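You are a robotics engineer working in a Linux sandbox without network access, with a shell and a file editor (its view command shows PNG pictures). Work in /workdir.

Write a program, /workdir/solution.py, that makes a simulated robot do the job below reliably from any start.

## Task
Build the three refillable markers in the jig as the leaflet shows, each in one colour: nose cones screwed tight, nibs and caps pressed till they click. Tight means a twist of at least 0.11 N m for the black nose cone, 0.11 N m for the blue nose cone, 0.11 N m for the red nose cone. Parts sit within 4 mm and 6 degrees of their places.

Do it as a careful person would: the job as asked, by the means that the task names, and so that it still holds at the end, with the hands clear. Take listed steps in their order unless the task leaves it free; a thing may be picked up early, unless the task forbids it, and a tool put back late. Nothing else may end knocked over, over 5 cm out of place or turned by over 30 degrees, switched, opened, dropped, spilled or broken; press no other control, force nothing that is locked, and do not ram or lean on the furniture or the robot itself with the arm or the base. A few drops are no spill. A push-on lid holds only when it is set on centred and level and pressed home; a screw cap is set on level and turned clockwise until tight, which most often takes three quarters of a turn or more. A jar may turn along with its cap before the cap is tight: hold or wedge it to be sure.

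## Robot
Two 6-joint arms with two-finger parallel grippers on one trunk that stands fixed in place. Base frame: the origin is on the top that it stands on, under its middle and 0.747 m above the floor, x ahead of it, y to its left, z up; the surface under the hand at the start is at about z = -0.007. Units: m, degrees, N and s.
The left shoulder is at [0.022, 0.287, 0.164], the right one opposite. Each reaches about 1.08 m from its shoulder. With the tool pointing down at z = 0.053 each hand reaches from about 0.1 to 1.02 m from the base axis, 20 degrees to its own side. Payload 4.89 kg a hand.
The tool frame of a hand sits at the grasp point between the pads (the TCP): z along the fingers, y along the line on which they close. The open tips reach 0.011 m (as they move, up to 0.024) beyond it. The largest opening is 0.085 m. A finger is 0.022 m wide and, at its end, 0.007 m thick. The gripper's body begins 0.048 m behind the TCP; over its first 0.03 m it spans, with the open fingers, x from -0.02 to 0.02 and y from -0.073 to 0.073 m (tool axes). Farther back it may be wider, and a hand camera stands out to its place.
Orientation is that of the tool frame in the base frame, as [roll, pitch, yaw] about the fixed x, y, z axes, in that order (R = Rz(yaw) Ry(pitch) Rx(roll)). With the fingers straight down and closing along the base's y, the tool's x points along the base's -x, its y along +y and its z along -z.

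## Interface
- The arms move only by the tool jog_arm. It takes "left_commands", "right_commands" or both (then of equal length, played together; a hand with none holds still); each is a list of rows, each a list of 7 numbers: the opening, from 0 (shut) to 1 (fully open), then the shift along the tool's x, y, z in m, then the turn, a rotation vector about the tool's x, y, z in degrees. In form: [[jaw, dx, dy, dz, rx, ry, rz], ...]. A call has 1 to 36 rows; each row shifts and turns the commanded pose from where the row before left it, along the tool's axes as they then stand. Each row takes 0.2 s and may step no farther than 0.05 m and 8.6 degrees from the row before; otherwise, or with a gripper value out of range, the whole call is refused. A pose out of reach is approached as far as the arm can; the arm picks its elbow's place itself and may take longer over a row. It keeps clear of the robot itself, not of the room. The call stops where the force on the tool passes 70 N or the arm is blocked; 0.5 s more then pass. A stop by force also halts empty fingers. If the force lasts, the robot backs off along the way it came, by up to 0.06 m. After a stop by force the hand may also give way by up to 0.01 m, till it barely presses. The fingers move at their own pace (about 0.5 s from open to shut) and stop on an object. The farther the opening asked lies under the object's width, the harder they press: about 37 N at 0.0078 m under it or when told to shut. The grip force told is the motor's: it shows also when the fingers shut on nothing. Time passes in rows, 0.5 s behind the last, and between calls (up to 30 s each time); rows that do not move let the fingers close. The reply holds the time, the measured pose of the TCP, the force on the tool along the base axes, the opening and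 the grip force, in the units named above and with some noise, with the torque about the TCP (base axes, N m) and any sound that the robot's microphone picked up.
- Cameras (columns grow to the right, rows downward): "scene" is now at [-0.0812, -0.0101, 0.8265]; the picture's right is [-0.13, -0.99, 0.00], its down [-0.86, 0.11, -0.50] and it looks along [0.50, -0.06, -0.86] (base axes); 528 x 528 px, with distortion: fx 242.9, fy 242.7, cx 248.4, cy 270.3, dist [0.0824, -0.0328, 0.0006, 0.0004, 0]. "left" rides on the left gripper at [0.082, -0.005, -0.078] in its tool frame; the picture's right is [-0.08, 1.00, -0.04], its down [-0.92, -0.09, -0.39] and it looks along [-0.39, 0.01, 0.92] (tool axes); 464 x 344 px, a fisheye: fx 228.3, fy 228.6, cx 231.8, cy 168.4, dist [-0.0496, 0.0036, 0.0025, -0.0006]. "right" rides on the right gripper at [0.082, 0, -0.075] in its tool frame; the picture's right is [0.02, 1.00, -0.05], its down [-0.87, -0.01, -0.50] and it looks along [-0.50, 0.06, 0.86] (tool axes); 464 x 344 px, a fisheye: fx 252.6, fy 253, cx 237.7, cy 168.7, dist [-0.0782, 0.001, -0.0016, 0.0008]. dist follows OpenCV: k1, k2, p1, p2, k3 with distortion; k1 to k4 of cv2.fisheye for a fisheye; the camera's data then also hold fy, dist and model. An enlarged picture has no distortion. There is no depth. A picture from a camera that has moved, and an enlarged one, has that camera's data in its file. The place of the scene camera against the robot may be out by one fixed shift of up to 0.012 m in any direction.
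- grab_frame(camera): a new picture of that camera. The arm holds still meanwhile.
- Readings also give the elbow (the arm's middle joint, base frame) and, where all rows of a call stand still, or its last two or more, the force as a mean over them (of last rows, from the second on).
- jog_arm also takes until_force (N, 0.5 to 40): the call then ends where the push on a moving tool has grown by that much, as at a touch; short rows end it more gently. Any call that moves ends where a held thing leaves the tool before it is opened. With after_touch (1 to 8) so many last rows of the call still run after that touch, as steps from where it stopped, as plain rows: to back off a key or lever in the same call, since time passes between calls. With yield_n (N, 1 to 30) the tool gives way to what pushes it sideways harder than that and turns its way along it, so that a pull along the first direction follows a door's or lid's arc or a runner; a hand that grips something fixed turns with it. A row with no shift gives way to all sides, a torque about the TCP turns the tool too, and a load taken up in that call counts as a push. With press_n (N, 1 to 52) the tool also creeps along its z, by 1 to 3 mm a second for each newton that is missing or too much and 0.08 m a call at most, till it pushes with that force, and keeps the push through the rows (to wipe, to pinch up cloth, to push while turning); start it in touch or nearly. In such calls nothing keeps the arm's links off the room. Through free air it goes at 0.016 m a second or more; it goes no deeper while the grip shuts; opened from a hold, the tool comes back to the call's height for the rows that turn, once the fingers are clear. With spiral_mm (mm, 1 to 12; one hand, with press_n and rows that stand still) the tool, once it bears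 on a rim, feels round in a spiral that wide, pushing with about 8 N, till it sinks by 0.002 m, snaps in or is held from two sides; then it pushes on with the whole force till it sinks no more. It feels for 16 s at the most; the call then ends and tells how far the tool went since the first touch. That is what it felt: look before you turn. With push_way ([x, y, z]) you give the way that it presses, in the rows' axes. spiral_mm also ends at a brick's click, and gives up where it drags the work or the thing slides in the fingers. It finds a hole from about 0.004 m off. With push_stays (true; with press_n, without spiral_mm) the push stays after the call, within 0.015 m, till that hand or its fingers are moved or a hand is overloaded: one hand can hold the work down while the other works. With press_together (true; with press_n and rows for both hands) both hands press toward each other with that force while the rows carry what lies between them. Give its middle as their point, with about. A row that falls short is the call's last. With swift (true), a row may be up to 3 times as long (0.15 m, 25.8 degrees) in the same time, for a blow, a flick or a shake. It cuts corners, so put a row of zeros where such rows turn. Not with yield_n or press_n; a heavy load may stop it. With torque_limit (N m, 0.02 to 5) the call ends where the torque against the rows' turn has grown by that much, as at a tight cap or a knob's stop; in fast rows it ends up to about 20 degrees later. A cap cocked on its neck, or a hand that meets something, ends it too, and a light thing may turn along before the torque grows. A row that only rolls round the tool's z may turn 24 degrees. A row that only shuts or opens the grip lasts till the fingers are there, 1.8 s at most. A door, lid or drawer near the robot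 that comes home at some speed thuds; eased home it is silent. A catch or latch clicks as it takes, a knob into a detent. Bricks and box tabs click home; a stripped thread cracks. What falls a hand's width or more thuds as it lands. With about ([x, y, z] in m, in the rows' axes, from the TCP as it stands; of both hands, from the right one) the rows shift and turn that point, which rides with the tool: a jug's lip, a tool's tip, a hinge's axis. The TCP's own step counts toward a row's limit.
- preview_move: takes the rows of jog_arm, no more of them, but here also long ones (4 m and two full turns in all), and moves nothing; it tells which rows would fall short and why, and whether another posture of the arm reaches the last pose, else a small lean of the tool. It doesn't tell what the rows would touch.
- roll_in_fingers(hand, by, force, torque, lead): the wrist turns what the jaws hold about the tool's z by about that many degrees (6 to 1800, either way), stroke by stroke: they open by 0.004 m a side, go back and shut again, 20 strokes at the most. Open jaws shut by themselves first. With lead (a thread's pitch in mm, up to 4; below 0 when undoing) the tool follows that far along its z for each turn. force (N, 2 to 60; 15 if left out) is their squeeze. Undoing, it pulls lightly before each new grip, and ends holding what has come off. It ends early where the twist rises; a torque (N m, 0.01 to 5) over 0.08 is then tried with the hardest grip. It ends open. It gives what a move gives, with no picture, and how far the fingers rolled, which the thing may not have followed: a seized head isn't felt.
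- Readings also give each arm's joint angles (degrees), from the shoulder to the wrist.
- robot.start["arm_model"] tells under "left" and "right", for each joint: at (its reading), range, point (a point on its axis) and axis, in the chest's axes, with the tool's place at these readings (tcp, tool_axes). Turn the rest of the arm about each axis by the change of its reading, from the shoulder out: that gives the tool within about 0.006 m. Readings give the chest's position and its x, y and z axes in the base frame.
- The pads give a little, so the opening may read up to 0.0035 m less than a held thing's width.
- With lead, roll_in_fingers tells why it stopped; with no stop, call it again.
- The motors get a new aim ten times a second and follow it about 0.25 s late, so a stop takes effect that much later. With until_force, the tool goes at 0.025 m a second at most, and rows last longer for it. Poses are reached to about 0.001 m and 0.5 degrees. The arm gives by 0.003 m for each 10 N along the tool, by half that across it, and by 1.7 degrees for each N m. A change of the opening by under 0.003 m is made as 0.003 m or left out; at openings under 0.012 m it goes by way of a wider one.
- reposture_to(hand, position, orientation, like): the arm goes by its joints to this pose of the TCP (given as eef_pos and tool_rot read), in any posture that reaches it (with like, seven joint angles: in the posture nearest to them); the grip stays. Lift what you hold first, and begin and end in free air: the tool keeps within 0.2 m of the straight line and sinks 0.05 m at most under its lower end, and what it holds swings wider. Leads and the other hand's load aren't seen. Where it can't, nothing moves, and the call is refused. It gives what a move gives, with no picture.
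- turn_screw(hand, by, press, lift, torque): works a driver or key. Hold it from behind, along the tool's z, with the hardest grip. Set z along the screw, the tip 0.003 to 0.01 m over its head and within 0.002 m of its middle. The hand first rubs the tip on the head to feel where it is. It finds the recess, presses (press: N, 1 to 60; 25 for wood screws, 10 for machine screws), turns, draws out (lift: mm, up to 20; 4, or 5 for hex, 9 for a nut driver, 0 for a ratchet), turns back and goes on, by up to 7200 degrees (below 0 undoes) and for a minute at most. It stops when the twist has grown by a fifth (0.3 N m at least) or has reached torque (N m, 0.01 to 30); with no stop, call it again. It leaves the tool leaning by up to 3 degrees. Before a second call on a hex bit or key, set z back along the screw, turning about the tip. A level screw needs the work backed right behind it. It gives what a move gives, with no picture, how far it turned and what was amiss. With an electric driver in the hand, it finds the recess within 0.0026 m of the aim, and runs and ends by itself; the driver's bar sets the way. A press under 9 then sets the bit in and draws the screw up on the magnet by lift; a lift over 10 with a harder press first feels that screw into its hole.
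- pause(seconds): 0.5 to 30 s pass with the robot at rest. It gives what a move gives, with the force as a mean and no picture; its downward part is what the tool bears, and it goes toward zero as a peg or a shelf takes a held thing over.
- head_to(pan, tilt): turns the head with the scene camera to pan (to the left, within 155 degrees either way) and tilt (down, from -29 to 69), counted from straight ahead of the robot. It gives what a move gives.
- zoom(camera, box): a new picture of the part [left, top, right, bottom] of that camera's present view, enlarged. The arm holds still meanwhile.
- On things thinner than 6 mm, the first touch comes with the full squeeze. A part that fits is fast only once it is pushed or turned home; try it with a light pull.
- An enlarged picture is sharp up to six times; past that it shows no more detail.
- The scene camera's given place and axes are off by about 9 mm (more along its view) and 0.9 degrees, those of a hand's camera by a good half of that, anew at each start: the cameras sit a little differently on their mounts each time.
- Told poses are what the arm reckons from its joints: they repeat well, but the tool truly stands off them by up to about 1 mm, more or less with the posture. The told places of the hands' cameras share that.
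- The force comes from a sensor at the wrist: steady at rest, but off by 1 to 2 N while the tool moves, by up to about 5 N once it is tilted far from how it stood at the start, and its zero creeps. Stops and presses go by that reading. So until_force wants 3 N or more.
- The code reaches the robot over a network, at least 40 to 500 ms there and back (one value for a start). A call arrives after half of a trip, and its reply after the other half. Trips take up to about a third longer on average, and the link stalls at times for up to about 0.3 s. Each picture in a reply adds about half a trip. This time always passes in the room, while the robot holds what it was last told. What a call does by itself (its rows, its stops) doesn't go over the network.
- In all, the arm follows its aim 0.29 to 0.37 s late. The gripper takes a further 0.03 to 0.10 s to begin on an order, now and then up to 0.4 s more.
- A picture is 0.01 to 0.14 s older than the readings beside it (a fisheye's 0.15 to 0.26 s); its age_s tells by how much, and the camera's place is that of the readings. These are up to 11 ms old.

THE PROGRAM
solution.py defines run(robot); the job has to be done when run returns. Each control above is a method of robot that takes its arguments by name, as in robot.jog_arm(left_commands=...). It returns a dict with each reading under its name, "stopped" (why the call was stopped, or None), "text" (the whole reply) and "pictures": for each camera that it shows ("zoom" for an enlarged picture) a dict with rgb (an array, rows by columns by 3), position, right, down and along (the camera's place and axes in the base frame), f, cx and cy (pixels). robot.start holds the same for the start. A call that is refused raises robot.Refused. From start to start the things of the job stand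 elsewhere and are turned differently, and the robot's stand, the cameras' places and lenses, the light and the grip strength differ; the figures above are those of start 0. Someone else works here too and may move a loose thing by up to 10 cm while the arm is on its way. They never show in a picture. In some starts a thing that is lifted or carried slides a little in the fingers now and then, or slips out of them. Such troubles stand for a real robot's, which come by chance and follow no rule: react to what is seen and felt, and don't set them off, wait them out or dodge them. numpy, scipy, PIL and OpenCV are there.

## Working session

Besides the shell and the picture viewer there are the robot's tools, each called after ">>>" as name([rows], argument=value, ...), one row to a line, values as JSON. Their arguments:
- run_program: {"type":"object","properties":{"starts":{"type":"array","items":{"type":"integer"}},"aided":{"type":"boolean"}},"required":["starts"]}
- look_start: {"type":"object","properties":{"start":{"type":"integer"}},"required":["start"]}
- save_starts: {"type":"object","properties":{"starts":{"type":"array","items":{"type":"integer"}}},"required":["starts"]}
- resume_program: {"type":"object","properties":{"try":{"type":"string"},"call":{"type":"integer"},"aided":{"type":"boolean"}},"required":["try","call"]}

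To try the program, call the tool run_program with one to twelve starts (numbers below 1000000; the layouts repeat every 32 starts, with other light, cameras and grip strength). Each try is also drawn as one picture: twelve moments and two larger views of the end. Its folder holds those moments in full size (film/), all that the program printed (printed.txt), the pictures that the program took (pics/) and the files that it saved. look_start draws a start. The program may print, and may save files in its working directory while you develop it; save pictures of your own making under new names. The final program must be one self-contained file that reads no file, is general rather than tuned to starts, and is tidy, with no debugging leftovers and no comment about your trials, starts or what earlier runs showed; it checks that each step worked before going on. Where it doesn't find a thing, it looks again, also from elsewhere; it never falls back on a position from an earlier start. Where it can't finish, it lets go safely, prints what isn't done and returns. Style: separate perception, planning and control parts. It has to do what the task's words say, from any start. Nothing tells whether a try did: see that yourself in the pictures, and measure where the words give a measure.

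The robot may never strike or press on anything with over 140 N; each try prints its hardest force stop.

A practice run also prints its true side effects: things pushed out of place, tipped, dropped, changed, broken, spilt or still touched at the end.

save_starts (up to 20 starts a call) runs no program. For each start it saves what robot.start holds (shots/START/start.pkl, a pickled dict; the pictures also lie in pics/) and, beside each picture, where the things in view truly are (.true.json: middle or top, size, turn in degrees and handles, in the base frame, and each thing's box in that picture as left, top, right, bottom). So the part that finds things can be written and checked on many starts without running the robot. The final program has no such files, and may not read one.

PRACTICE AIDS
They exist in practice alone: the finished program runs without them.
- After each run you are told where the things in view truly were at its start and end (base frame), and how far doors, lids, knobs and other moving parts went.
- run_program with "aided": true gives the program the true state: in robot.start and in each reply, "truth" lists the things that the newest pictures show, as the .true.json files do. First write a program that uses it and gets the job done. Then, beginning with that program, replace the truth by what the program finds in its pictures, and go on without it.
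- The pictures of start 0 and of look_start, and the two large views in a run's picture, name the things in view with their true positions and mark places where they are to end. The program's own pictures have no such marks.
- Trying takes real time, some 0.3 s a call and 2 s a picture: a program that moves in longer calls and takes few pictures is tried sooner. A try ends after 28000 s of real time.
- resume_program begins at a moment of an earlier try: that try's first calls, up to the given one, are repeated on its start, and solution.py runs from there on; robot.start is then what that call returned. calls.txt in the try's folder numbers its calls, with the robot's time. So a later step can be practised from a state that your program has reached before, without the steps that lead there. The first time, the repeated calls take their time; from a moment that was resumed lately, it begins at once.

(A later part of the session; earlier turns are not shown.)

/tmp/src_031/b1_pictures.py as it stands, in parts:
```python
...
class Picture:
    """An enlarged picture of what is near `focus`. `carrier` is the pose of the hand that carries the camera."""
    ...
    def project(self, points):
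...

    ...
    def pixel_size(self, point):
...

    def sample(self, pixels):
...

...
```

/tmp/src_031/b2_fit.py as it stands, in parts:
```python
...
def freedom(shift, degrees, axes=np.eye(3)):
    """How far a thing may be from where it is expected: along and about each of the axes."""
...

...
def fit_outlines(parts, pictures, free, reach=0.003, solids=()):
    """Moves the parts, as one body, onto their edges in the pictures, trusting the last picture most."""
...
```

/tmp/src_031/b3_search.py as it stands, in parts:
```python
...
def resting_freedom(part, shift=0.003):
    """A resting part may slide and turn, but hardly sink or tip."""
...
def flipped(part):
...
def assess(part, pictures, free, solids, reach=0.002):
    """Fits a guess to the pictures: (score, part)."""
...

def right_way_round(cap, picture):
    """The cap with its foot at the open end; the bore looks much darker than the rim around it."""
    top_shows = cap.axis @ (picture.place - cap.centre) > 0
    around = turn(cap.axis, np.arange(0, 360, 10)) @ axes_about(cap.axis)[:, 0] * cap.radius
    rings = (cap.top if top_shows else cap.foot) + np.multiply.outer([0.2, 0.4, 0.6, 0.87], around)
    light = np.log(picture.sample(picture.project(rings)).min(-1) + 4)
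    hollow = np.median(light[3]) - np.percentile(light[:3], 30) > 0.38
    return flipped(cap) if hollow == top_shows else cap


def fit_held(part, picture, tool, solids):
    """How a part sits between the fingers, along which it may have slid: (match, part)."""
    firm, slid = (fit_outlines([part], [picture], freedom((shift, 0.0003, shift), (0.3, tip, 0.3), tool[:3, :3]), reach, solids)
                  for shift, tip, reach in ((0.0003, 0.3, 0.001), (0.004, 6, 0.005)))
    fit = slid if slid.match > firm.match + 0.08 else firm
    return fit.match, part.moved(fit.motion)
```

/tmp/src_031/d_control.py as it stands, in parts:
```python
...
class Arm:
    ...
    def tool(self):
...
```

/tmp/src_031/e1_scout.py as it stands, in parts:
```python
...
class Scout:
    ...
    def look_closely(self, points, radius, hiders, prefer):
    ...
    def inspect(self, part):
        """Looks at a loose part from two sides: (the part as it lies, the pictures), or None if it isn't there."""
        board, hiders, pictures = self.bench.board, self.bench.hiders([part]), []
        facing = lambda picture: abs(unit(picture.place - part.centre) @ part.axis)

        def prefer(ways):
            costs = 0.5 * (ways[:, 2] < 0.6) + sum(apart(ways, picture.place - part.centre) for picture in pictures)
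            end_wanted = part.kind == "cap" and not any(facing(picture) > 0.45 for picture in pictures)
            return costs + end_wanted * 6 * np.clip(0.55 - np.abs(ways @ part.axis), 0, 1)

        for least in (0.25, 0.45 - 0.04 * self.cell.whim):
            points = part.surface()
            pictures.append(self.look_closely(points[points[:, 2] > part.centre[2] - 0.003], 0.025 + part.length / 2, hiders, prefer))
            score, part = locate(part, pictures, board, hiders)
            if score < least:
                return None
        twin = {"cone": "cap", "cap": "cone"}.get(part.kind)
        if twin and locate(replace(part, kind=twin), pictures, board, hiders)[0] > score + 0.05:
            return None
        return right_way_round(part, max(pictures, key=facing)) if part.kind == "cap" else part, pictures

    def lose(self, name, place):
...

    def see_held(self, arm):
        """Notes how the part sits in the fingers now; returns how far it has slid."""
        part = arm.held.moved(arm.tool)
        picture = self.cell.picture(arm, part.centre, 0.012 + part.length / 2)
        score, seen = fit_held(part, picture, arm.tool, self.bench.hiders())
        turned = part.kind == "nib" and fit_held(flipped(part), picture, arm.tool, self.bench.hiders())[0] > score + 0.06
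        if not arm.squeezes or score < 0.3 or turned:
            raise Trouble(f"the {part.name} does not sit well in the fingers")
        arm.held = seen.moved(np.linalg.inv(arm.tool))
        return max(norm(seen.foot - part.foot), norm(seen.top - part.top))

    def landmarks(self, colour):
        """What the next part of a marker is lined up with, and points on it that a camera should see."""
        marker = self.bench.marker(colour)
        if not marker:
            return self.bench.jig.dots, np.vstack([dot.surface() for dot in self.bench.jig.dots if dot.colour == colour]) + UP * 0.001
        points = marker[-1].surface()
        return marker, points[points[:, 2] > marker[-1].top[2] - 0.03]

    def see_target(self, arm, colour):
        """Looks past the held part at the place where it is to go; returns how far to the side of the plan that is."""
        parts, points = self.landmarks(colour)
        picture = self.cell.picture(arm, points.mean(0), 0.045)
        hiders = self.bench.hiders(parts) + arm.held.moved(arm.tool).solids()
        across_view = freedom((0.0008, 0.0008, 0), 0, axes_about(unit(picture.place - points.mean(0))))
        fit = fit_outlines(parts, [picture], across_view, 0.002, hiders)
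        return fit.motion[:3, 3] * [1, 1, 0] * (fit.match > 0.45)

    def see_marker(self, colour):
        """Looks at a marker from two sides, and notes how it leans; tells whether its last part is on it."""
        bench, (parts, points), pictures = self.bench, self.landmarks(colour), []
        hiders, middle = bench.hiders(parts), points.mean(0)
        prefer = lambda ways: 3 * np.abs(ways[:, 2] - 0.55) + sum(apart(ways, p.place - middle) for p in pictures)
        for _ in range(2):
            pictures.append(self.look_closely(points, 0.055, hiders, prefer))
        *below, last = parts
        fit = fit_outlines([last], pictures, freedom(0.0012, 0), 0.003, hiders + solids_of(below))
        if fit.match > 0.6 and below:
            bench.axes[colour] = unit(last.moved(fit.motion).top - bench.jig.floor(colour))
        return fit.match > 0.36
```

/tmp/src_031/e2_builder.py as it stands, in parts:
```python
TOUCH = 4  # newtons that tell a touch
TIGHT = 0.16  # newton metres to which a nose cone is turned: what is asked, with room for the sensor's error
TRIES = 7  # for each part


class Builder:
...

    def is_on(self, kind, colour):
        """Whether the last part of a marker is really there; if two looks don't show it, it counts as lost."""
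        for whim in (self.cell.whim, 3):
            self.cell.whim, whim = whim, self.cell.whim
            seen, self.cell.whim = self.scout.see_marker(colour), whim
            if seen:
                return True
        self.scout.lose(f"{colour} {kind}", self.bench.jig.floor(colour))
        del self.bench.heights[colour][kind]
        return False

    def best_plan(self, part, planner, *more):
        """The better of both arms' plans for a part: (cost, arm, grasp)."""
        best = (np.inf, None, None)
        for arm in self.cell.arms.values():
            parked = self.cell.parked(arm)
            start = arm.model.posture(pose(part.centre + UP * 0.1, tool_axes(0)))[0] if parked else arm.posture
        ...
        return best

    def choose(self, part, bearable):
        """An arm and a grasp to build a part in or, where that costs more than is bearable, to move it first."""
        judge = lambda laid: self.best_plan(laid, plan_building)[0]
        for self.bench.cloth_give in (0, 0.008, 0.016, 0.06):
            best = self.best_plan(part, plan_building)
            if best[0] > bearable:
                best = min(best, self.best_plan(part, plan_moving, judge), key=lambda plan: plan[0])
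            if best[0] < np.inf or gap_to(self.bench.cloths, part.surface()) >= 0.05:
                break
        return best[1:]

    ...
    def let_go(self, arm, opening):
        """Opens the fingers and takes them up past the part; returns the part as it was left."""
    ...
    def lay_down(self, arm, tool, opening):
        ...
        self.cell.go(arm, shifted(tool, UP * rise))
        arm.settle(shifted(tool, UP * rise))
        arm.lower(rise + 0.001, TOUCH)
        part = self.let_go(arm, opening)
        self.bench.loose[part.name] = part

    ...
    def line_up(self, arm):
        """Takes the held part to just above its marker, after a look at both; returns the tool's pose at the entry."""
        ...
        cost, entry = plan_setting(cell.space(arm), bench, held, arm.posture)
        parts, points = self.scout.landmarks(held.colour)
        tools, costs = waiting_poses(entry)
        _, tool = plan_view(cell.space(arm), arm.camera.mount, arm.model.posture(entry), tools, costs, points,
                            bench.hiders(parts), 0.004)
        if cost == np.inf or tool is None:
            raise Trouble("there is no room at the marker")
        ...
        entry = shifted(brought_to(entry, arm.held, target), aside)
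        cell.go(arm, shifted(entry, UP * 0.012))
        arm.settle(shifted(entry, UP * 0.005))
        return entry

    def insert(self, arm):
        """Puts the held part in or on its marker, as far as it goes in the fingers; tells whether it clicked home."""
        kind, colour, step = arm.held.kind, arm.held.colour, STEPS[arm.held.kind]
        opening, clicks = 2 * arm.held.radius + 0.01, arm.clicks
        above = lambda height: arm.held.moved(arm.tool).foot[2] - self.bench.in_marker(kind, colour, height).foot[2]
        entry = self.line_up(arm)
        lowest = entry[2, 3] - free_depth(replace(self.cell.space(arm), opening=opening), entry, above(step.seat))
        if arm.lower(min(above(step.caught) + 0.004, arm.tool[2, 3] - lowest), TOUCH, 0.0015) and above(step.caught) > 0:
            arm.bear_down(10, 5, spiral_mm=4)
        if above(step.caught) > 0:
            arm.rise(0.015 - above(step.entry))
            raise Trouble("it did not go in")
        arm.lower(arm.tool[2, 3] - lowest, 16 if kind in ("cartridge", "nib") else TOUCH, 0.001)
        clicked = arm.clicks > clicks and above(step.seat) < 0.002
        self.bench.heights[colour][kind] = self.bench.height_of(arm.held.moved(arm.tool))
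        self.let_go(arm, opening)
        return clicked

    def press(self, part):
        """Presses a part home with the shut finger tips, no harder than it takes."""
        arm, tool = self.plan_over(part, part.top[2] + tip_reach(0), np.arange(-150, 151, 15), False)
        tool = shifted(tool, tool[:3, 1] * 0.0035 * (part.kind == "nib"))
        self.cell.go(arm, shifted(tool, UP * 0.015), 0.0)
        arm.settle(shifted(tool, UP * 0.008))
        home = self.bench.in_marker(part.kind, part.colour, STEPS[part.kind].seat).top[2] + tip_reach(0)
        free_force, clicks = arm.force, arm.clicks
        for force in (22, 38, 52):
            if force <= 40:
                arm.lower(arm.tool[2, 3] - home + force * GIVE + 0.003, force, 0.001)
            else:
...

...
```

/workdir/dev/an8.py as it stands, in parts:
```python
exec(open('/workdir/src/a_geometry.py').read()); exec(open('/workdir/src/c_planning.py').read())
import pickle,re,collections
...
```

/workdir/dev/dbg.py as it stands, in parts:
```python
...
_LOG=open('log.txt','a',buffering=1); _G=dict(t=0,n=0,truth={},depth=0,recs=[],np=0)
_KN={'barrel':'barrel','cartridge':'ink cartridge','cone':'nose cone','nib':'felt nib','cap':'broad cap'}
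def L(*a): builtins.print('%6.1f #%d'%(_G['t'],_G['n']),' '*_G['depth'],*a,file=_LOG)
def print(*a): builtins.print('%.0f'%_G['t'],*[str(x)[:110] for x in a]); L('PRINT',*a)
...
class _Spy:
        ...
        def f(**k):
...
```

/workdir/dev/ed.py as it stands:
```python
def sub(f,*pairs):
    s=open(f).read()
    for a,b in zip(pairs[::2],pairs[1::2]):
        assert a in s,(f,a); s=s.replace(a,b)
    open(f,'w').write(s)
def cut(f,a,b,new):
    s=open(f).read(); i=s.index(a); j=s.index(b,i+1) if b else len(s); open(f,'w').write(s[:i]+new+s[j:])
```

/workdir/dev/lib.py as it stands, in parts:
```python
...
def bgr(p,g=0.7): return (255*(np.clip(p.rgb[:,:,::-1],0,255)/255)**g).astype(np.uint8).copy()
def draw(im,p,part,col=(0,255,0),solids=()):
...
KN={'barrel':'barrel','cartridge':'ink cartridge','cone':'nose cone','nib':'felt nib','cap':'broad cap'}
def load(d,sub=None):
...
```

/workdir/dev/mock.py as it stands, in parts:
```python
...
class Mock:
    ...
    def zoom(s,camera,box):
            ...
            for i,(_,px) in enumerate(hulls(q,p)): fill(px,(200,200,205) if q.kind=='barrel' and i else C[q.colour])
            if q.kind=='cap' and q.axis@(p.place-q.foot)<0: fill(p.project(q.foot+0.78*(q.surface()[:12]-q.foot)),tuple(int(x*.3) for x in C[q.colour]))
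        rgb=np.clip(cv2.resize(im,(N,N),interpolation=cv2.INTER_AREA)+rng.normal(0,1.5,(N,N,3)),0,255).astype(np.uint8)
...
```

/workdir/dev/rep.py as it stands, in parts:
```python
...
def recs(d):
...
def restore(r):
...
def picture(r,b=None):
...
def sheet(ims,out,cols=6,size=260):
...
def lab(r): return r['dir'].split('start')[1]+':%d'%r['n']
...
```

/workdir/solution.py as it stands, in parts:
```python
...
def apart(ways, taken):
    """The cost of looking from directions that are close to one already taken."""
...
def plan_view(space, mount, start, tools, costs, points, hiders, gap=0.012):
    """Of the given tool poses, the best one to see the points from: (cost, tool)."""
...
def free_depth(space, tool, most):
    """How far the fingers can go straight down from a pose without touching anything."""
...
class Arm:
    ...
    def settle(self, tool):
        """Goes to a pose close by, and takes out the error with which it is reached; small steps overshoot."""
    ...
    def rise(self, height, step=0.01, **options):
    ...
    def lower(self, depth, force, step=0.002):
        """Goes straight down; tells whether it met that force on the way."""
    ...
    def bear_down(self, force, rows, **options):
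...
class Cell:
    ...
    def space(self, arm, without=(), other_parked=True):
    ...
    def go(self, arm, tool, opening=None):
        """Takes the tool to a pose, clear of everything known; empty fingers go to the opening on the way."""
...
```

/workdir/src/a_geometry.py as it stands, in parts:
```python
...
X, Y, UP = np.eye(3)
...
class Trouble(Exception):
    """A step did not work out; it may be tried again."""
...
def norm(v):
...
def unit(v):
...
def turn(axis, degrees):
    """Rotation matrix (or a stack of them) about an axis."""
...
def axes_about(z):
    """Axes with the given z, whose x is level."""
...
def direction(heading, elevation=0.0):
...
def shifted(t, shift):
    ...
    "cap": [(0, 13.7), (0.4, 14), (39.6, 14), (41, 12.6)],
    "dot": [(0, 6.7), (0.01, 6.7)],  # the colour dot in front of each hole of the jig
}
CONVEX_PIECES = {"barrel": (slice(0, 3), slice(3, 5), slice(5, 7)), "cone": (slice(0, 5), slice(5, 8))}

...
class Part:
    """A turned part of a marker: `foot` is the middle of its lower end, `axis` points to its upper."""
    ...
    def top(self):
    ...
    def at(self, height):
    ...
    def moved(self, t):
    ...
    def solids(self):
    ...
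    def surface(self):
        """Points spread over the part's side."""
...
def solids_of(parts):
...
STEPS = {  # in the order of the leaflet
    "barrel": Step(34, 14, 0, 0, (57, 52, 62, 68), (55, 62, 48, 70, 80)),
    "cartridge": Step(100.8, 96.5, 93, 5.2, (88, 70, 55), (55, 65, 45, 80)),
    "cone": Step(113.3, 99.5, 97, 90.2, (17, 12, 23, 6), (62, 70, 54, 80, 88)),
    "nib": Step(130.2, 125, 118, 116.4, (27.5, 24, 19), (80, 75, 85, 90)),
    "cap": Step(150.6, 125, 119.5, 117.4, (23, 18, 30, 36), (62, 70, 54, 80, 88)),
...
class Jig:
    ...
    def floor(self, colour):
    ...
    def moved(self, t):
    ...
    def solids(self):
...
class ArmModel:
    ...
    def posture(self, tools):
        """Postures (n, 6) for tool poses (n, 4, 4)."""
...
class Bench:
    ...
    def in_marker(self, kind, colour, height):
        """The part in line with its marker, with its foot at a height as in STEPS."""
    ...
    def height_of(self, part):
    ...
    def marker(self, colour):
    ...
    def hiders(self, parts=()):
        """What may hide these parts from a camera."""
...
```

```bash
cd /workdir && export OMP_NUM_THREADS=1 && cat > /tmp/t13.py <<'E'
exec(open('/workdir/dev/rep.py').read())
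ims=[]
for d in sorted(sum((glob.glob('/workdir/runs/%s_*'%x) for x in sys.argv[1:]),[])):
  for r in recs(d):
    if r['tag']=='see_held':
        b=restore(r); a=b.cell.arms[r['cam']]; h=a.held.moved(a.tool); t=r['truth'].get(h.colour+' '+KN[h.kind]); p=picture(r,b); sc,q=fit_held(h,p,a.tool,b.bench.hiders())
        if t is None or max(norm(h.centre-t['centre']),norm(q.centre-t['centre']))>0.0025 or abs(t['tilt']-q.lean)>2 or sc<0.5 or norm(q.foot-h.foot)>0.0015:
            if t: print(lab(r),'#%d'%r['call'],h.name,'true shift(tool)',((t['centre']-h.centre)@a.tool[:3,:3]*1000).round(1),'tilt',t['tilt'],'fit %.2f'%sc,((q.centre-h.centre)@a.tool[:3,:3]*1000).round(1),round(q.lean,1))
            ims.append((draw(draw(bgr(p),p,h,(0,0,255)),p,q),lab(r)))
sheet(ims,'v/a.png',5,340)
E
timeout 500 python3 /tmp/t13.py 031
```

```text
1:145 #648 blue cap true shift(tool) [ 0.1 -0.1  0.4] tilt 1 fit 0.69 [ 1.5 -0.1 -1.9] 1.0
10:40 #111 black barrel true shift(tool) [0.1 0.3 0.2] tilt 0 fit 0.83 [-1.3 -0.1 -1.3] 2.7
11:66 #239 blue cartridge true shift(tool) [-0.4 -0.1  0.7] tilt 179 fit 0.98 [ 0.2 -0.2  0.2] 0.4
11:126 #658 black nib true shift(tool) [-0.3 -0.1 -1.5] tilt 1 fit 0.66 [-1.5  0.1  0.2] 0.7
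11:147 #759 black cap true shift(tool) [-0.2 -0.2  0.6] tilt 1 fit 0.30 [-0.1  0.1 -0.1] 0.4
13:123 #724 black nib true shift(tool) [ 0.8  0.2 -0.6] tilt 1 fit 0.88 [-0.4  0.2  1. ] 6.4
19:108 #535 red nib true shift(tool) [ 0.9 -0.9 -0.4] tilt 1 fit 0.41 [-0.2 -0.2 -0.2] 0.8
22:36 #104 blue barrel true shift(tool) [ 2.6 -0.2 -0.6] tilt 1 fit 0.89 [ 1.8 -0.3 -0.1] 0.8
22:92 #483 red nib true shift(tool) [ 0.  -0.1  1.2] tilt 3 fit 0.94 [-0.3  0.1  1.9] 3.6
22:132 #669 black cap true shift(tool) [-1.   0.1  0.4] tilt 180 fit 0.65 [ 0.3 -0.1  0. ] 0.4
3:102 #528 blue nib true shift(tool) [-0.1 -0.7  0.1] tilt 1 fit 0.91 [-1.6 -0.4  3.1] 7.6
4:85 #414 black cone true shift(tool) [-1.2  0.2  2.2] tilt 1 fit 0.80 [-0.1  0.5 -0.1] 0.6
7:44 #132 black barrel true shift(tool) [ 0.7 -0.7 -1.6] tilt 0 fit 0.75 [0.2 0.2 5.4] 5.9
8:40 #105 black barrel true shift(tool) [-2.4 -0.2 -0.8] tilt 1 fit 0.74 [-4.2  0.3 -1.9] 1.3
```

View /workdir/v/a.png

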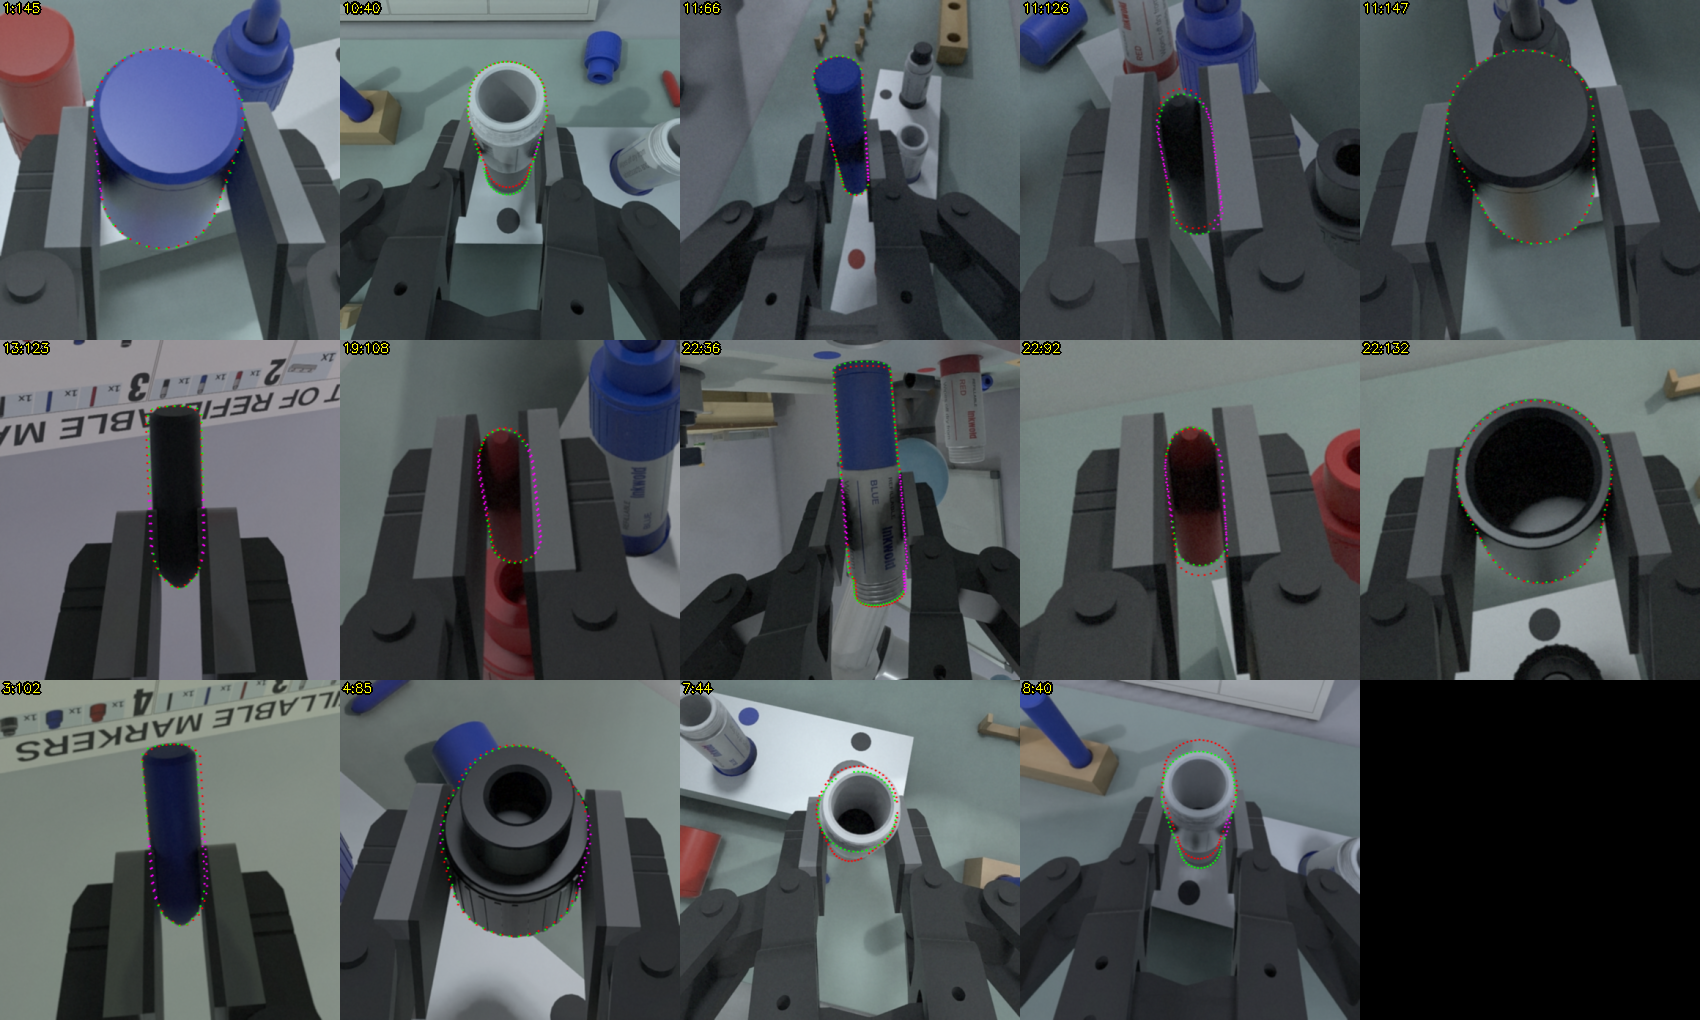

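```bash
cd /workdir && export OMP_NUM_THREADS=1 && cat > /tmp/e.py <<'E'
exec(open('/workdir/dev/ed.py').read())
cut('src/b3_search.py','def fit_held(',None,'''def fit_held(part, picture, tool, solids):
    """How a part sits between the fingers: (match, part). It counts as slid, or tipped too, only if that fits clearly better."""
    across = unit(np.cross(tool[:3, 1], part.centre - picture.place))
    axes = np.column_stack([across, tool[:3, 1], np.cross(across, tool[:3, 1])])  # z is the depth, which hardly shows
    fits = [(fit_outlines([part], [picture], freedom((shift, 0.0005, 0.0002), (0.3, tip, 0.3), axes), reach, solids), odds)
            for shift, tip, reach, odds in ((0.0004, 0.2, 0.001, 0), (0.004, 0.3, 0.005, 0.05), (0.004, 8, 0.007, 0.22))]
    fit = max(fits, key=lambda f: f[0].match - f[1])[0]
    return fit.match, part.moved(fit.motion)
''')
E
python3 /tmp/e.py; timeout 500 python3 /tmp/t13.py 031 & cat > /tmp/t21.py <<'E'
exec(open('/workdir/dev/rep.py').read())
import re
out=[]
for d in sorted(glob.glob('/workdir/runs/03[01]_*')):
  R=recs(d)
  for i,r in enumerate(R):
    if r['tag'] in('inspect','see_held','confirm') and r['state']['job'][0]=='cap':
        col=r['state']['job'][1]; t=r['truth'].get(col+' broad cap'); b=restore(r); p=picture(r,b)
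        if not t: continue
        if r['tag']=='see_held': a=b.cell.arms[r['cam']]; q=a.held.moved(a.tool); q=flipped(q) if t['tilt']>90 else q
        else:
            nx=next((x for x in R[i:] if x['tag']=='confirm'),None); nh=next((x for x in R[i:] if x['tag']=='see_held'),None)
            if not nx or not nh or nx['state']['job']!=r['state']['job']: continue
            q=restore(nx).bench.loose[col+' cap']
            if norm(q.centre-t['centre'])>0.004: continue
            if nh['truth'].get(col+' broad cap',{}).get('tilt',0)>90: q=flipped(q)
        out.append((lab(r),r['tag'],(q.kind,q.colour,q.scale,q.foot,q.axis),dict(vars(replace(p,blockers=[])))))
pickle.dump(out,open('/tmp/caps.pkl','wb')); print(len(out))
E
timeout 500 python3 /tmp/t21.py; wait; cat > /tmp/t22.py <<'E'
exec(open('/workdir/dev/rep.py').read())
D=[]
for l,tag,q,p in pickle.load(open('/tmp/caps.pkl','rb')):
    cap,picture=Part(*q),Picture(**p); f=cap.axis @ unit(picture.place - cap.centre)
    if abs(f)<0.4 or tag=='confirm': continue
    top_shows=f>0
    around = turn(cap.axis, np.arange(0, 360, 10)) @ axes_about(cap.axis)[:, 0] * cap.radius
    rings = (cap.top if top_shows else cap.foot) + np.multiply.outer([0.2, 0.4, 0.6, 0.87], around)
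    light = np.log(picture.sample(picture.project(rings)).min(-1) + 4)
    v=np.median(light[3]) - np.percentile(light[:3], 30)
    im=bgr(picture); c=picture.project(cap.centre); n=int(0.032/picture.pixel_size(cap.centre))
    for u in picture.project(rings[3]): cv2.circle(im,tuple(int(x) for x in u),0,(0,255,0),-1)
    D.append((top_shows,v,(cv2.getRectSubPix(im,(2*n,2*n),tuple(map(float,c))),'%s %s %.2f f%.2f'%(l,'closed' if top_shows else 'open',v,f))))
A=sorted((d for d in D if d[0]),key=lambda d:-d[1]); B=sorted((d for d in D if not d[0]),key=lambda d:d[1])
print(np.round([d[1] for d in A],2),np.round([d[1] for d in B],2))
sheet([d[2] for d in A[:6]+B[:12]],'v/a.png',6,260)
E
timeout 500 python3 /tmp/t22.py
```

```text
195
11:66 #239 blue cartridge true shift(tool) [-0.4 -0.1  0.7] tilt 179 fit 0.97 [ 0.2 -0.2  0.2] 0.4
11:147 #759 black cap true shift(tool) [-0.2 -0.2  0.6] tilt 1 fit 0.29 [-0.   0.3 -0.1] 0.4
19:108 #535 red nib true shift(tool) [ 0.9 -0.9 -0.4] tilt 1 fit 0.42 [-0.2 -0.3 -0.2] 0.8
22:36 #104 blue barrel true shift(tool) [ 2.6 -0.2 -0.6] tilt 1 fit 0.82 [ 1.5 -0.5  1.4] 0.3
22:92 #483 red nib true shift(tool) [ 0.  -0.1  1.2] tilt 3 fit 0.94 [0.8 0.1 0.6] 4.4
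22:132 #669 black cap true shift(tool) [-1.   0.1  0.4] tilt 180 fit 0.66 [ 0.2 -0.1  0.1] 0.4
4:85 #414 black cone true shift(tool) [-1.2  0.2  2.2] tilt 1 fit 0.81 [-0.1  0.5 -0.1] 0.6
8:40 #105 black barrel true shift(tool) [-2.4 -0.2 -0.8] tilt 1 fit 0.73 [-3.3  0.5 -2.7] 0.8
8:78 #356 blue cone true shift(tool) [0.1 0.4 1.9] tilt 3 fit 0.69 [1.2 0.4 0.8] 0.2
[ 1.19  0.42  0.41  0.33  0.24  0.24  0.22  0.2   0.2   0.19  0.16  0.15  0.14  0.13  0.13  0.12  0.11  0.1   0.1   0.1   0.1   0.09  0.09  0.09  0.08  0.08  0.07  0.07  0.06  0.06  0.05  0.05  0.04
  0.03  0.03  0.03  0.02  0.02  0.02  0.01  0.01 -0.   -0.   -0.   -0.01 -0.01 -0.02 -0.03 -0.06 -0.07 -0.07 -0.07 -0.13 -0.14 -0.14 -0.15 -0.17 -0.18 -0.18 -0.19 -0.22] [0.66 0.7  0.74 0.74 0.76 0.79 0.83 0.91 0.94 0.94 0.97 0.99 1.03 1.03 1.05 1.11 1.17 1.18 1.25 1.28 1.35 1.35 1.42 1.5  1.54 1.97]
```

View /workdir/v/a.png

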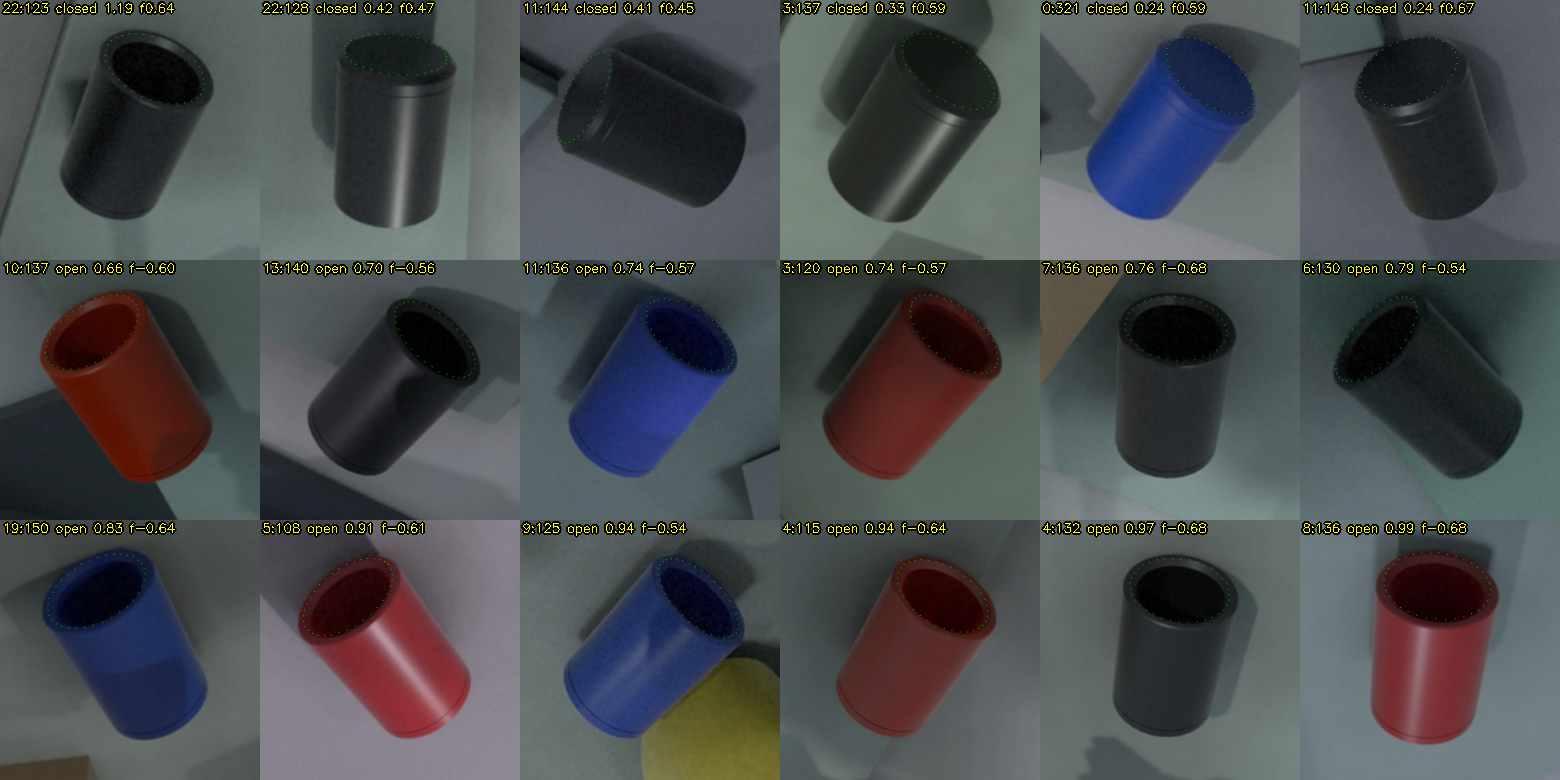

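```bash
cd /workdir && export OMP_NUM_THREADS=1 && cat > /tmp/e.py <<'E'
exec(open('/workdir/dev/ed.py').read())
sub('src/a_geometry.py','''    "dot": [(0, 6.7), (0.01, 6.7)],  # the colour dot in front of each hole of the jig
''','''    "dot": [(0, 6.7), (0.01, 6.7)],  # the colour dot in front of each hole of the jig
    "mouth": [(0, 8.5), (0.01, 8.5)],  # the dark opening of an empty barrel
''')
cut('src/b3_search.py','def right_way_round(','def fit_held(','''def facing(part, picture):
    """How squarely the picture shows one end of the part, from 0 to 1."""
    return abs(unit(picture.place - part.centre) @ part.axis)


def wrong_way_round(cap, picture):
    """Whether the open end of the cap is not at its foot; the bore looks much darker than the rim around it."""
    top_shows = cap.axis @ (picture.place - cap.centre) > 0
    around = turn(cap.axis, np.arange(0, 360, 10)) @ axes_about(cap.axis)[:, 0] * cap.radius
    rings = (cap.top if top_shows else cap.foot) + np.multiply.outer([0.2, 0.4, 0.6, 0.87], around)
    light = np.log(picture.sample(picture.project(rings)).min(-1) + 4)
    hollow = np.median(light[3]) - np.percentile(light[:3], 30) > 0.52
    return hollow == top_shows


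''')
sub('src/e1_scout.py','''        facing = lambda picture: abs(unit(picture.place - part.centre) @ part.axis)
''','','facing(picture) > 0.45','facing(part, picture) > 0.45',
'''        return right_way_round(part, max(pictures, key=facing)) if part.kind == "cap" else part, pictures
''','''        turned = part.kind == "cap" and wrong_way_round(part, max(pictures, key=lambda picture: facing(part, picture)))
        return flipped(part) if turned else part, pictures
''')
E
python3 /tmp/e.py; cat > /tmp/t23.py <<'E'
exec(open('/workdir/dev/rep.py').read())
H=[];I=[];M=[];N=[]
for d in sorted(glob.glob('/workdir/runs/031_*')):
  R=recs(d)
  for i,r in enumerate(R):
    job=r['state']['job']
    if r['tag']=='see_held' and job[0]=='nib':
        b=restore(r); a=b.cell.arms[r['cam']]; h=a.held.moved(a.tool); p=picture(r,b)
        H.append((round(fit_held(h,p,a.tool,b.bench.hiders())[0]-fit_held(flipped(h),p,a.tool,b.bench.hiders())[0],2),lab(r)))
    if r['tag']=='confirm' and job[0]=='nib':
        b=restore(r); q=b.bench.loose[job[1]+' nib']; P=[picture(x) for x in R[i-2:i]]; hid=b.bench.hiders([q])
        s=[assess(g,P,resting_freedom(g),hid,0.003)[0] for g in (q,flipped(q))]; I.append((round(s[0]-s[1],2),lab(r)))
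    if r['tag']=='see_marker' and R[i-1]['tag']=='see_marker' and job[0] in('nib','barrel'):
        b=restore(r); *below,q=b.bench.marker(job[1]); P=[picture(x) for x in R[i-1:i+1]]; hid=b.bench.hiders(below+[q])+solids_of(below)
        if job[0]=='nib': s=[fit_outlines([g],P,freedom(0.0012,0),0.003,hid).match for g in (q,flipped(q))]; N.append((round(s[0]-s[1],2),round(s[0],2),lab(r)))
        else: f=fit_outlines([Part('mouth','black',q.scale,q.top,UP)],P,freedom(0.0012,0),0.003,hid); M.append((round(f.match,2),round(fit_outlines([q],P,freedom(0.0012,0),0.003,hid).match,2),*(f.motion[:3,3]*1000).round(1),lab(r)))
for x in (H,I,N,M): print(len(x),*[' '.join(map(str,y))+' |' for y in sorted(x)[:12]])
E
timeout 500 python3 /tmp/t23.py
```

```text
35 -0.02 13:116 | 0.01 11:126 | 0.02 8:97 | 0.03 3:107 | 0.05 19:108 | 0.06 9:95 | 0.07 13:108 | 0.07 7:102 | 0.08 9:115 | 0.09 7:119 | 0.11 3:117 | 0.12 4:95 |
50 0.08 8:112 | 0.15 8:92 | 0.16 13:106 | 0.17 11:124 | 0.17 9:100 | 0.18 13:121 | 0.19 13:114 | 0.19 6:111 | 0.19 9:110 | 0.2 22:104 | 0.22 1:97 | 0.22 7:117 |
33 0.07 0.62 8:109 | 0.09 0.72 13:125 | 0.12 0.68 7:121 | 0.13 0.75 3:109 | 0.14 0.71 1:101 | 0.14 0.71 9:117 | 0.14 0.75 10:97 | 0.15 0.71 7:104 | 0.15 0.73 11:114 | 0.15 0.73 4:114 | 0.16 0.7 22:101 | 0.16 0.7 7:114 |
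36 0.94 0.53 -0.4 0.4 -0.9 22:45 | 0.95 0.48 0.2 0.2 -0.8 1:35 | 0.95 0.55 0.2 0.1 -0.8 1:28 | 0.95 0.58 0.3 0.4 -0.5 11:42 | 0.95 0.6 0.3 0.6 -1.0 6:29 | 0.95 0.61 0.3 -0.2 -0.7 6:36 | 0.95 0.62 -0.4 -0.1 -0.9 8:35 | 0.95 0.64 0.5 -0.2 -0.6 3:29 | 0.95 0.66 -0.4 0.0 -0.8 9:31 | 0.95 0.69 0.2 -0.4 0.0 7:46 | 0.96 0.49 -0.7 0.4 -1.0 3:36 | 0.96 0.51 -0.7 0.3 -0.5 13:35 |
```

```bash
cd /workdir && export OMP_NUM_THREADS=1 && cat > /tmp/t24.py <<'E'
exec(open('/workdir/dev/rep.py').read())
R=recs('/workdir/runs/031_start11')
sheet([(bgr(picture(r),0.5),lab(r)+r['tag']) for r in R if r.get('n') in (50,51,54,62,63,64,66,67)],'v/a.png',4,400)
E
timeout 500 python3 /tmp/t24.py; cat runs/031_start11/printed.txt; ls runs/031_start11
```

```text
411 blue cartridge: it did not go in
580 red cone: the red cone is no longer where it was
1688 black cap: the black cap does not sit well in the fingers
1759 All three markers are built.
calls.txt
film
film.png
log.txt
pics
pics.pkl
printed.txt
solution.py
start.pkl
```

View /workdir/v/a.png

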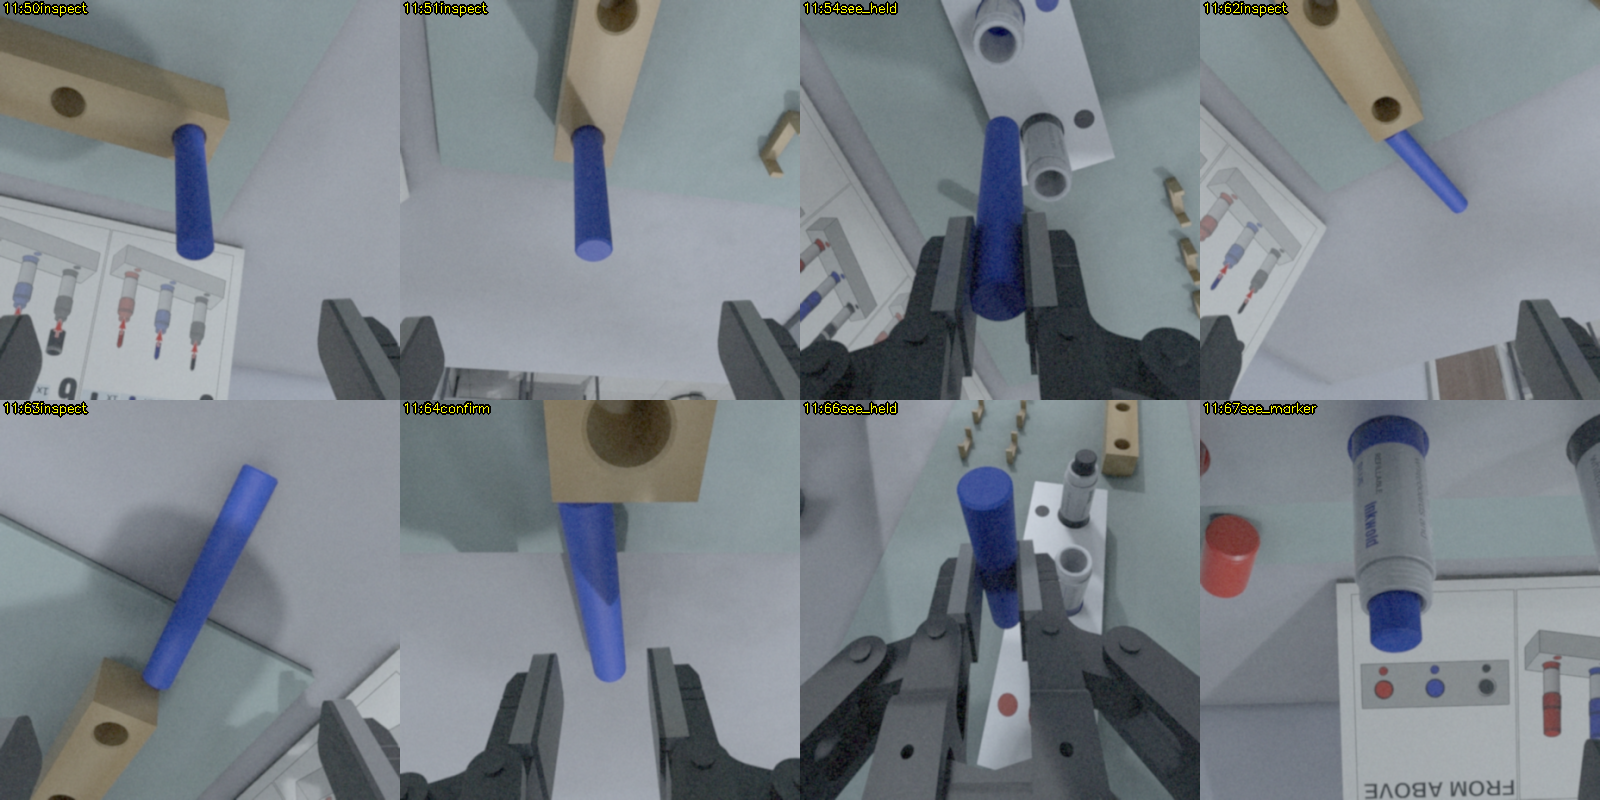

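```bash
cd /workdir && export OMP_NUM_THREADS=1 && cat > /tmp/e.py <<'E'
exec(open('/workdir/dev/ed.py').read())
cut('src/e1_scout.py','    def see_held(',None,'''    def see_held(self, arm):
        """Notes how the part sits in the fingers now, and makes sure that it is the right way round."""
        part, hiders = arm.held.moved(arm.tool), self.bench.hiders()
        picture = self.cell.picture(arm, part.centre, 0.012 + part.length / 2)
        score, seen = fit_held(part, picture, arm.tool, hiders)
        if not arm.squeezes or score < 0.22 - 0.05 * self.cell.whim:
            raise Trouble("it does not sit well in the fingers")
        if (part.kind == "nib" and fit_held(flipped(part), picture, arm.tool, hiders)[0] > score + 0.1
                or part.kind == "cap" and facing(seen, picture) > 0.55 and wrong_way_round(seen, picture)):
            raise Trouble("it is the wrong way round in the fingers")
        arm.held = seen.moved(np.linalg.inv(arm.tool))

    def landmarks(self, colour):
        """What the next part of a marker is lined up with, points on it that should show, and what may hide it."""
        bench = self.bench
        marker, dots = bench.marker(colour), bench.jig.dots
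        if not marker:
            return dots, dots[bench.jig.colours.index(colour)].surface() + UP * 0.001, bench.hiders(dots)
        if len(marker) == 1:
            mouth = replace(bench.in_marker("mouth", colour, MOUTH_HEIGHT), colour="black")
            return [mouth], mouth.surface(), bench.hiders(marker)
        points = marker[-1].surface()
        return marker, points[points[:, 2] > marker[-1].top[2] - 0.03], bench.hiders(marker)

    def see_target(self, arm, colour):
        """Looks past the held part at the place where it is to go; returns how far to the side of the plan that is."""
        parts, points, hiders = self.landmarks(colour)
        picture = self.cell.picture(arm, points.mean(0), 0.045)
        across_view = freedom((0.001, 0.001, 0), 0, axes_about(unit(picture.place - points.mean(0))))
        fit = fit_outlines(parts, [picture], across_view, 0.002, hiders + arm.held.moved(arm.tool).solids())
        return fit.motion[:3, 3] * [1, 1, 0] * (fit.match > 0.45)

    def see_marker(self, colour):
        """Whether the last part of a marker shows on it, from two sides or else two more; notes how the marker leans."""
        bench, pictures = self.bench, []
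        (*below, last), points, hiders = self.landmarks(colour)

        def prefer(ways):
            return 3 * np.abs(ways[:, 2] - 0.55) + sum(apart(ways, p.place - points.mean(0)) for p in pictures)

        for _ in range(2):
            for _ in range(2):
                pictures.append(self.look_closely(points, 0.055, hiders, prefer))
            fit = fit_outlines([last], pictures[-2:], freedom(0.0012, 0), 0.003, hiders + solids_of(below))
            if fit.match > 0.6:
                bench.axes[colour] = unit(last.moved(fit.motion).top - bench.jig.floor(colour))
            if fit.match > 0.36:
                return True
        return False
''')
sub('src/a_geometry.py','CONVEX_PIECES =','MOUTH_HEIGHT = 99.3\nCONVEX_PIECES =')
cut('src/e2_builder.py','    def is_on(','    def best_plan(','''    def is_on(self, kind, colour):
        """Whether the last part of a marker is really there; if not, it counts as lost."""
        if self.scout.see_marker(colour):
            return True
        self.scout.lose(f"{colour} {kind}", self.bench.jig.floor(colour))
        del self.bench.heights[colour][kind]
        return False

''')
cut('src/e2_builder.py','        judge = lambda laid','            best = self.best_plan(part, plan_building)','''        for give in (0, 0.008, 0.016, 0.06):
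            self.bench.cloth_give = give
''')
sub('src/e2_builder.py','''                best = min(best, self.best_plan(part, plan_moving, judge), key=lambda plan: plan[0])
''','''                moving = self.best_plan(part, plan_moving, lambda laid: self.best_plan(laid, plan_building)[0])
                best = min(best, moving, key=lambda plan: plan[0])
''','''        arm.settle(shifted(tool, UP * rise))
        arm.lower(rise + 0.001, TOUCH)
''','''        for aside in PECKS:
            arm.settle(shifted(tool, UP * rise + aside))
            arm.lower(rise + 0.001, TOUCH)
            if arm.tool[2, 3] < tool[2, 3] + 0.008:
                break
''','''TRIES = 7  # for each part
''','''TRIES = 7  # for each part
PECKS = [0 * X, *(0.0012 * direction(heading) for heading in (0, 120, 240, 60, 180, 300))]  # round a hole's middle
''','parts, points = self.scout.landmarks','_, points, hiders = self.scout.landmarks','''        _, tool = plan_view(cell.space(arm), arm.camera.mount, arm.model.posture(entry), tools, costs, points,
                            bench.hiders(parts), 0.004)
''','''        start = arm.model.posture(entry)
        _, tool = plan_view(cell.space(arm), arm.camera.mount, start, tools, costs, points, hiders, 0.004)
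''','''        cell.go(arm, shifted(entry, UP * 0.012))
        arm.settle(shifted(entry, UP * 0.005))
''','''        cell.go(arm, shifted(entry, UP * 0.012))
''')
cut('src/e2_builder.py','    def insert(','    def press(','''    def insert(self, arm):
        """Puts the held part in or on its marker, as far as it goes in the fingers; tells whether it clicked home."""
        kind, colour, step = arm.held.kind, arm.held.colour, STEPS[arm.held.kind]
        opening, clicks = 2 * arm.held.radius + 0.01, arm.clicks

        def above(height):
            return arm.held.moved(arm.tool).foot[2] - self.bench.in_marker(kind, colour, height).foot[2]

        for aside in PECKS[:4]:
            entry = shifted(self.line_up(arm), aside)
            lowest = entry[2, 3] - free_depth(replace(self.cell.space(arm), opening=opening), entry, above(step.seat))
            arm.settle(shifted(entry, UP * 0.005))
            for force, pace in ((TOUCH, 0.0015), (2 * TOUCH, 0.001)):
                if above(step.caught) > 0:
                    arm.lower(min(above(step.caught) + 0.004, arm.tool[2, 3] - lowest), force, pace)
            if above(step.caught) > 0:
                arm.bear_down(10, 5, spiral_mm=4)
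            if above(step.caught) <= 0:
                break
            arm.rise(0.015 - above(step.entry))
        else:
            raise Trouble("it did not go in")
        arm.lower(arm.tool[2, 3] - lowest, 16 if kind in ("cartridge", "nib") else TOUCH, 0.001)
        clicked = arm.clicks > clicks and above(step.seat) < 0.002
        self.bench.heights[colour][kind] = self.bench.height_of(arm.held.moved(arm.tool))
        self.let_go(arm, opening)
        return clicked

''')
sub('src/e2_builder.py','''            lowest = entry[2, 3] - free_depth(replace(self.cell.space(arm), opening=opening), entry, above(step.seat))
            arm.settle(shifted(entry, UP * 0.005))
''','''            arm.settle(shifted(entry, UP * 0.005))
            lowest = entry[2, 3] - free_depth(replace(self.cell.space(arm), opening=opening), entry, above(step.seat))
''')
E
python3 /tmp/e.py; cat src/*.py dev/dbg.py > solution.py; (timeout 560 python3 dev/mock.py 1 > /tmp/o1 2>&1 & timeout 560 python3 dev/mock.py 19 0.002 > /tmp/o2 2>&1; wait); tail -n 20 /tmp/o1 /tmp/o2
```

```text
==> /tmp/o1 <==
473 red barrel: the red barrel is nowhere to be seen
621 blue barrel: the blue barrel is nowhere to be seen
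757 black barrel: the black barrel is nowhere to be seen
959 red barrel: the red barrel is nowhere to be seen
1106 blue barrel: the blue barrel is nowhere to be seen
1268 black barrel: the black barrel is nowhere to be seen
1402 red barrel: the red barrel is no longer where it was
1546 blue barrel: the blue barrel is nowhere to be seen
1722 black barrel: the black barrel is nowhere to be seen
1861 red barrel: the red barrel is nowhere to be seen
2022 blue barrel: the blue barrel is nowhere to be seen
2055 black barrel: the black barrel is no longer where it was
2299 red barrel: the red barrel is nowhere to be seen
2435 blue barrel: the blue barrel is nowhere to be seen
2617 black barrel: the black barrel is nowhere to be seen
2821 red barrel: the red barrel is nowhere to be seen
2973 blue barrel: the blue barrel is nowhere to be seen
3015 black barrel: the fingers did not get it
3022 Not done: black barrel, blue barrel, red barrel, black cartridge, blue cartridge, red cartridge, black cone, b
on markers 3 t 3021

==> /tmp/o2 <==
MOVED red cone
672 blue barrel: the blue barrel is nowhere to be seen
843 black barrel: the black barrel is nowhere to be seen
1046 red barrel: the red barrel is nowhere to be seen
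1244 blue barrel: the blue barrel is nowhere to be seen
1423 black barrel: the black barrel is nowhere to be seen
1635 red barrel: the red barrel is nowhere to be seen
1824 blue barrel: the blue barrel is nowhere to be seen
2002 black barrel: the black barrel is nowhere to be seen
2201 red barrel: the red barrel is nowhere to be seen
2436 blue barrel: the blue barrel is nowhere to be seen
2635 black barrel: the black barrel is nowhere to be seen
2895 red barrel: the red barrel is nowhere to be seen
3105 blue barrel: the blue barrel is nowhere to be seen
3128 black barrel: the fingers did not get it
3273 red barrel: the fingers did not get it
3459 blue barrel: the blue barrel is nowhere to be seen
3619 black barrel: the black barrel is nowhere to be seen
3624 Not done: black barrel, blue barrel, red barrel, black cartridge, blue cartridge, red cartridge, black cone, b
on markers 3 t 3624
```

```bash
cd /workdir && export OMP_NUM_THREADS=1 && python3 - <<'E'
exec(open('/workdir/dev/ed.py').read())
sub('dev/mock.py',"            if q.kind=='cap' and q.axis@","            if q.kind=='barrel' and q.axis@(p.place-q.top)>0: fill(p.project(Part('mouth','black',q.scale,q.at(q.length-0.0007),q.axis).surface()),(60,60,60))\n            if q.kind=='cap' and q.axis@")
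E
(timeout 560 python3 dev/mock.py 1 > /tmp/o1 2>&1 & timeout 560 python3 dev/mock.py 19 0.002 > /tmp/o2 2>&1; wait); tail -n 20 /tmp/o1 /tmp/o2
```

```text
==> /tmp/o1 <==
974 black nib: the fingers did not get it
996 black nib: the fingers did not get it
1368 All three markers are built.
on markers 15 t 1369

==> /tmp/o2 <==
SLIDE red barrel
SLIDE blue barrel
SLIDE blue cone
MOVED black cap
1306 All three markers are built.
on markers 14 t 1306
```

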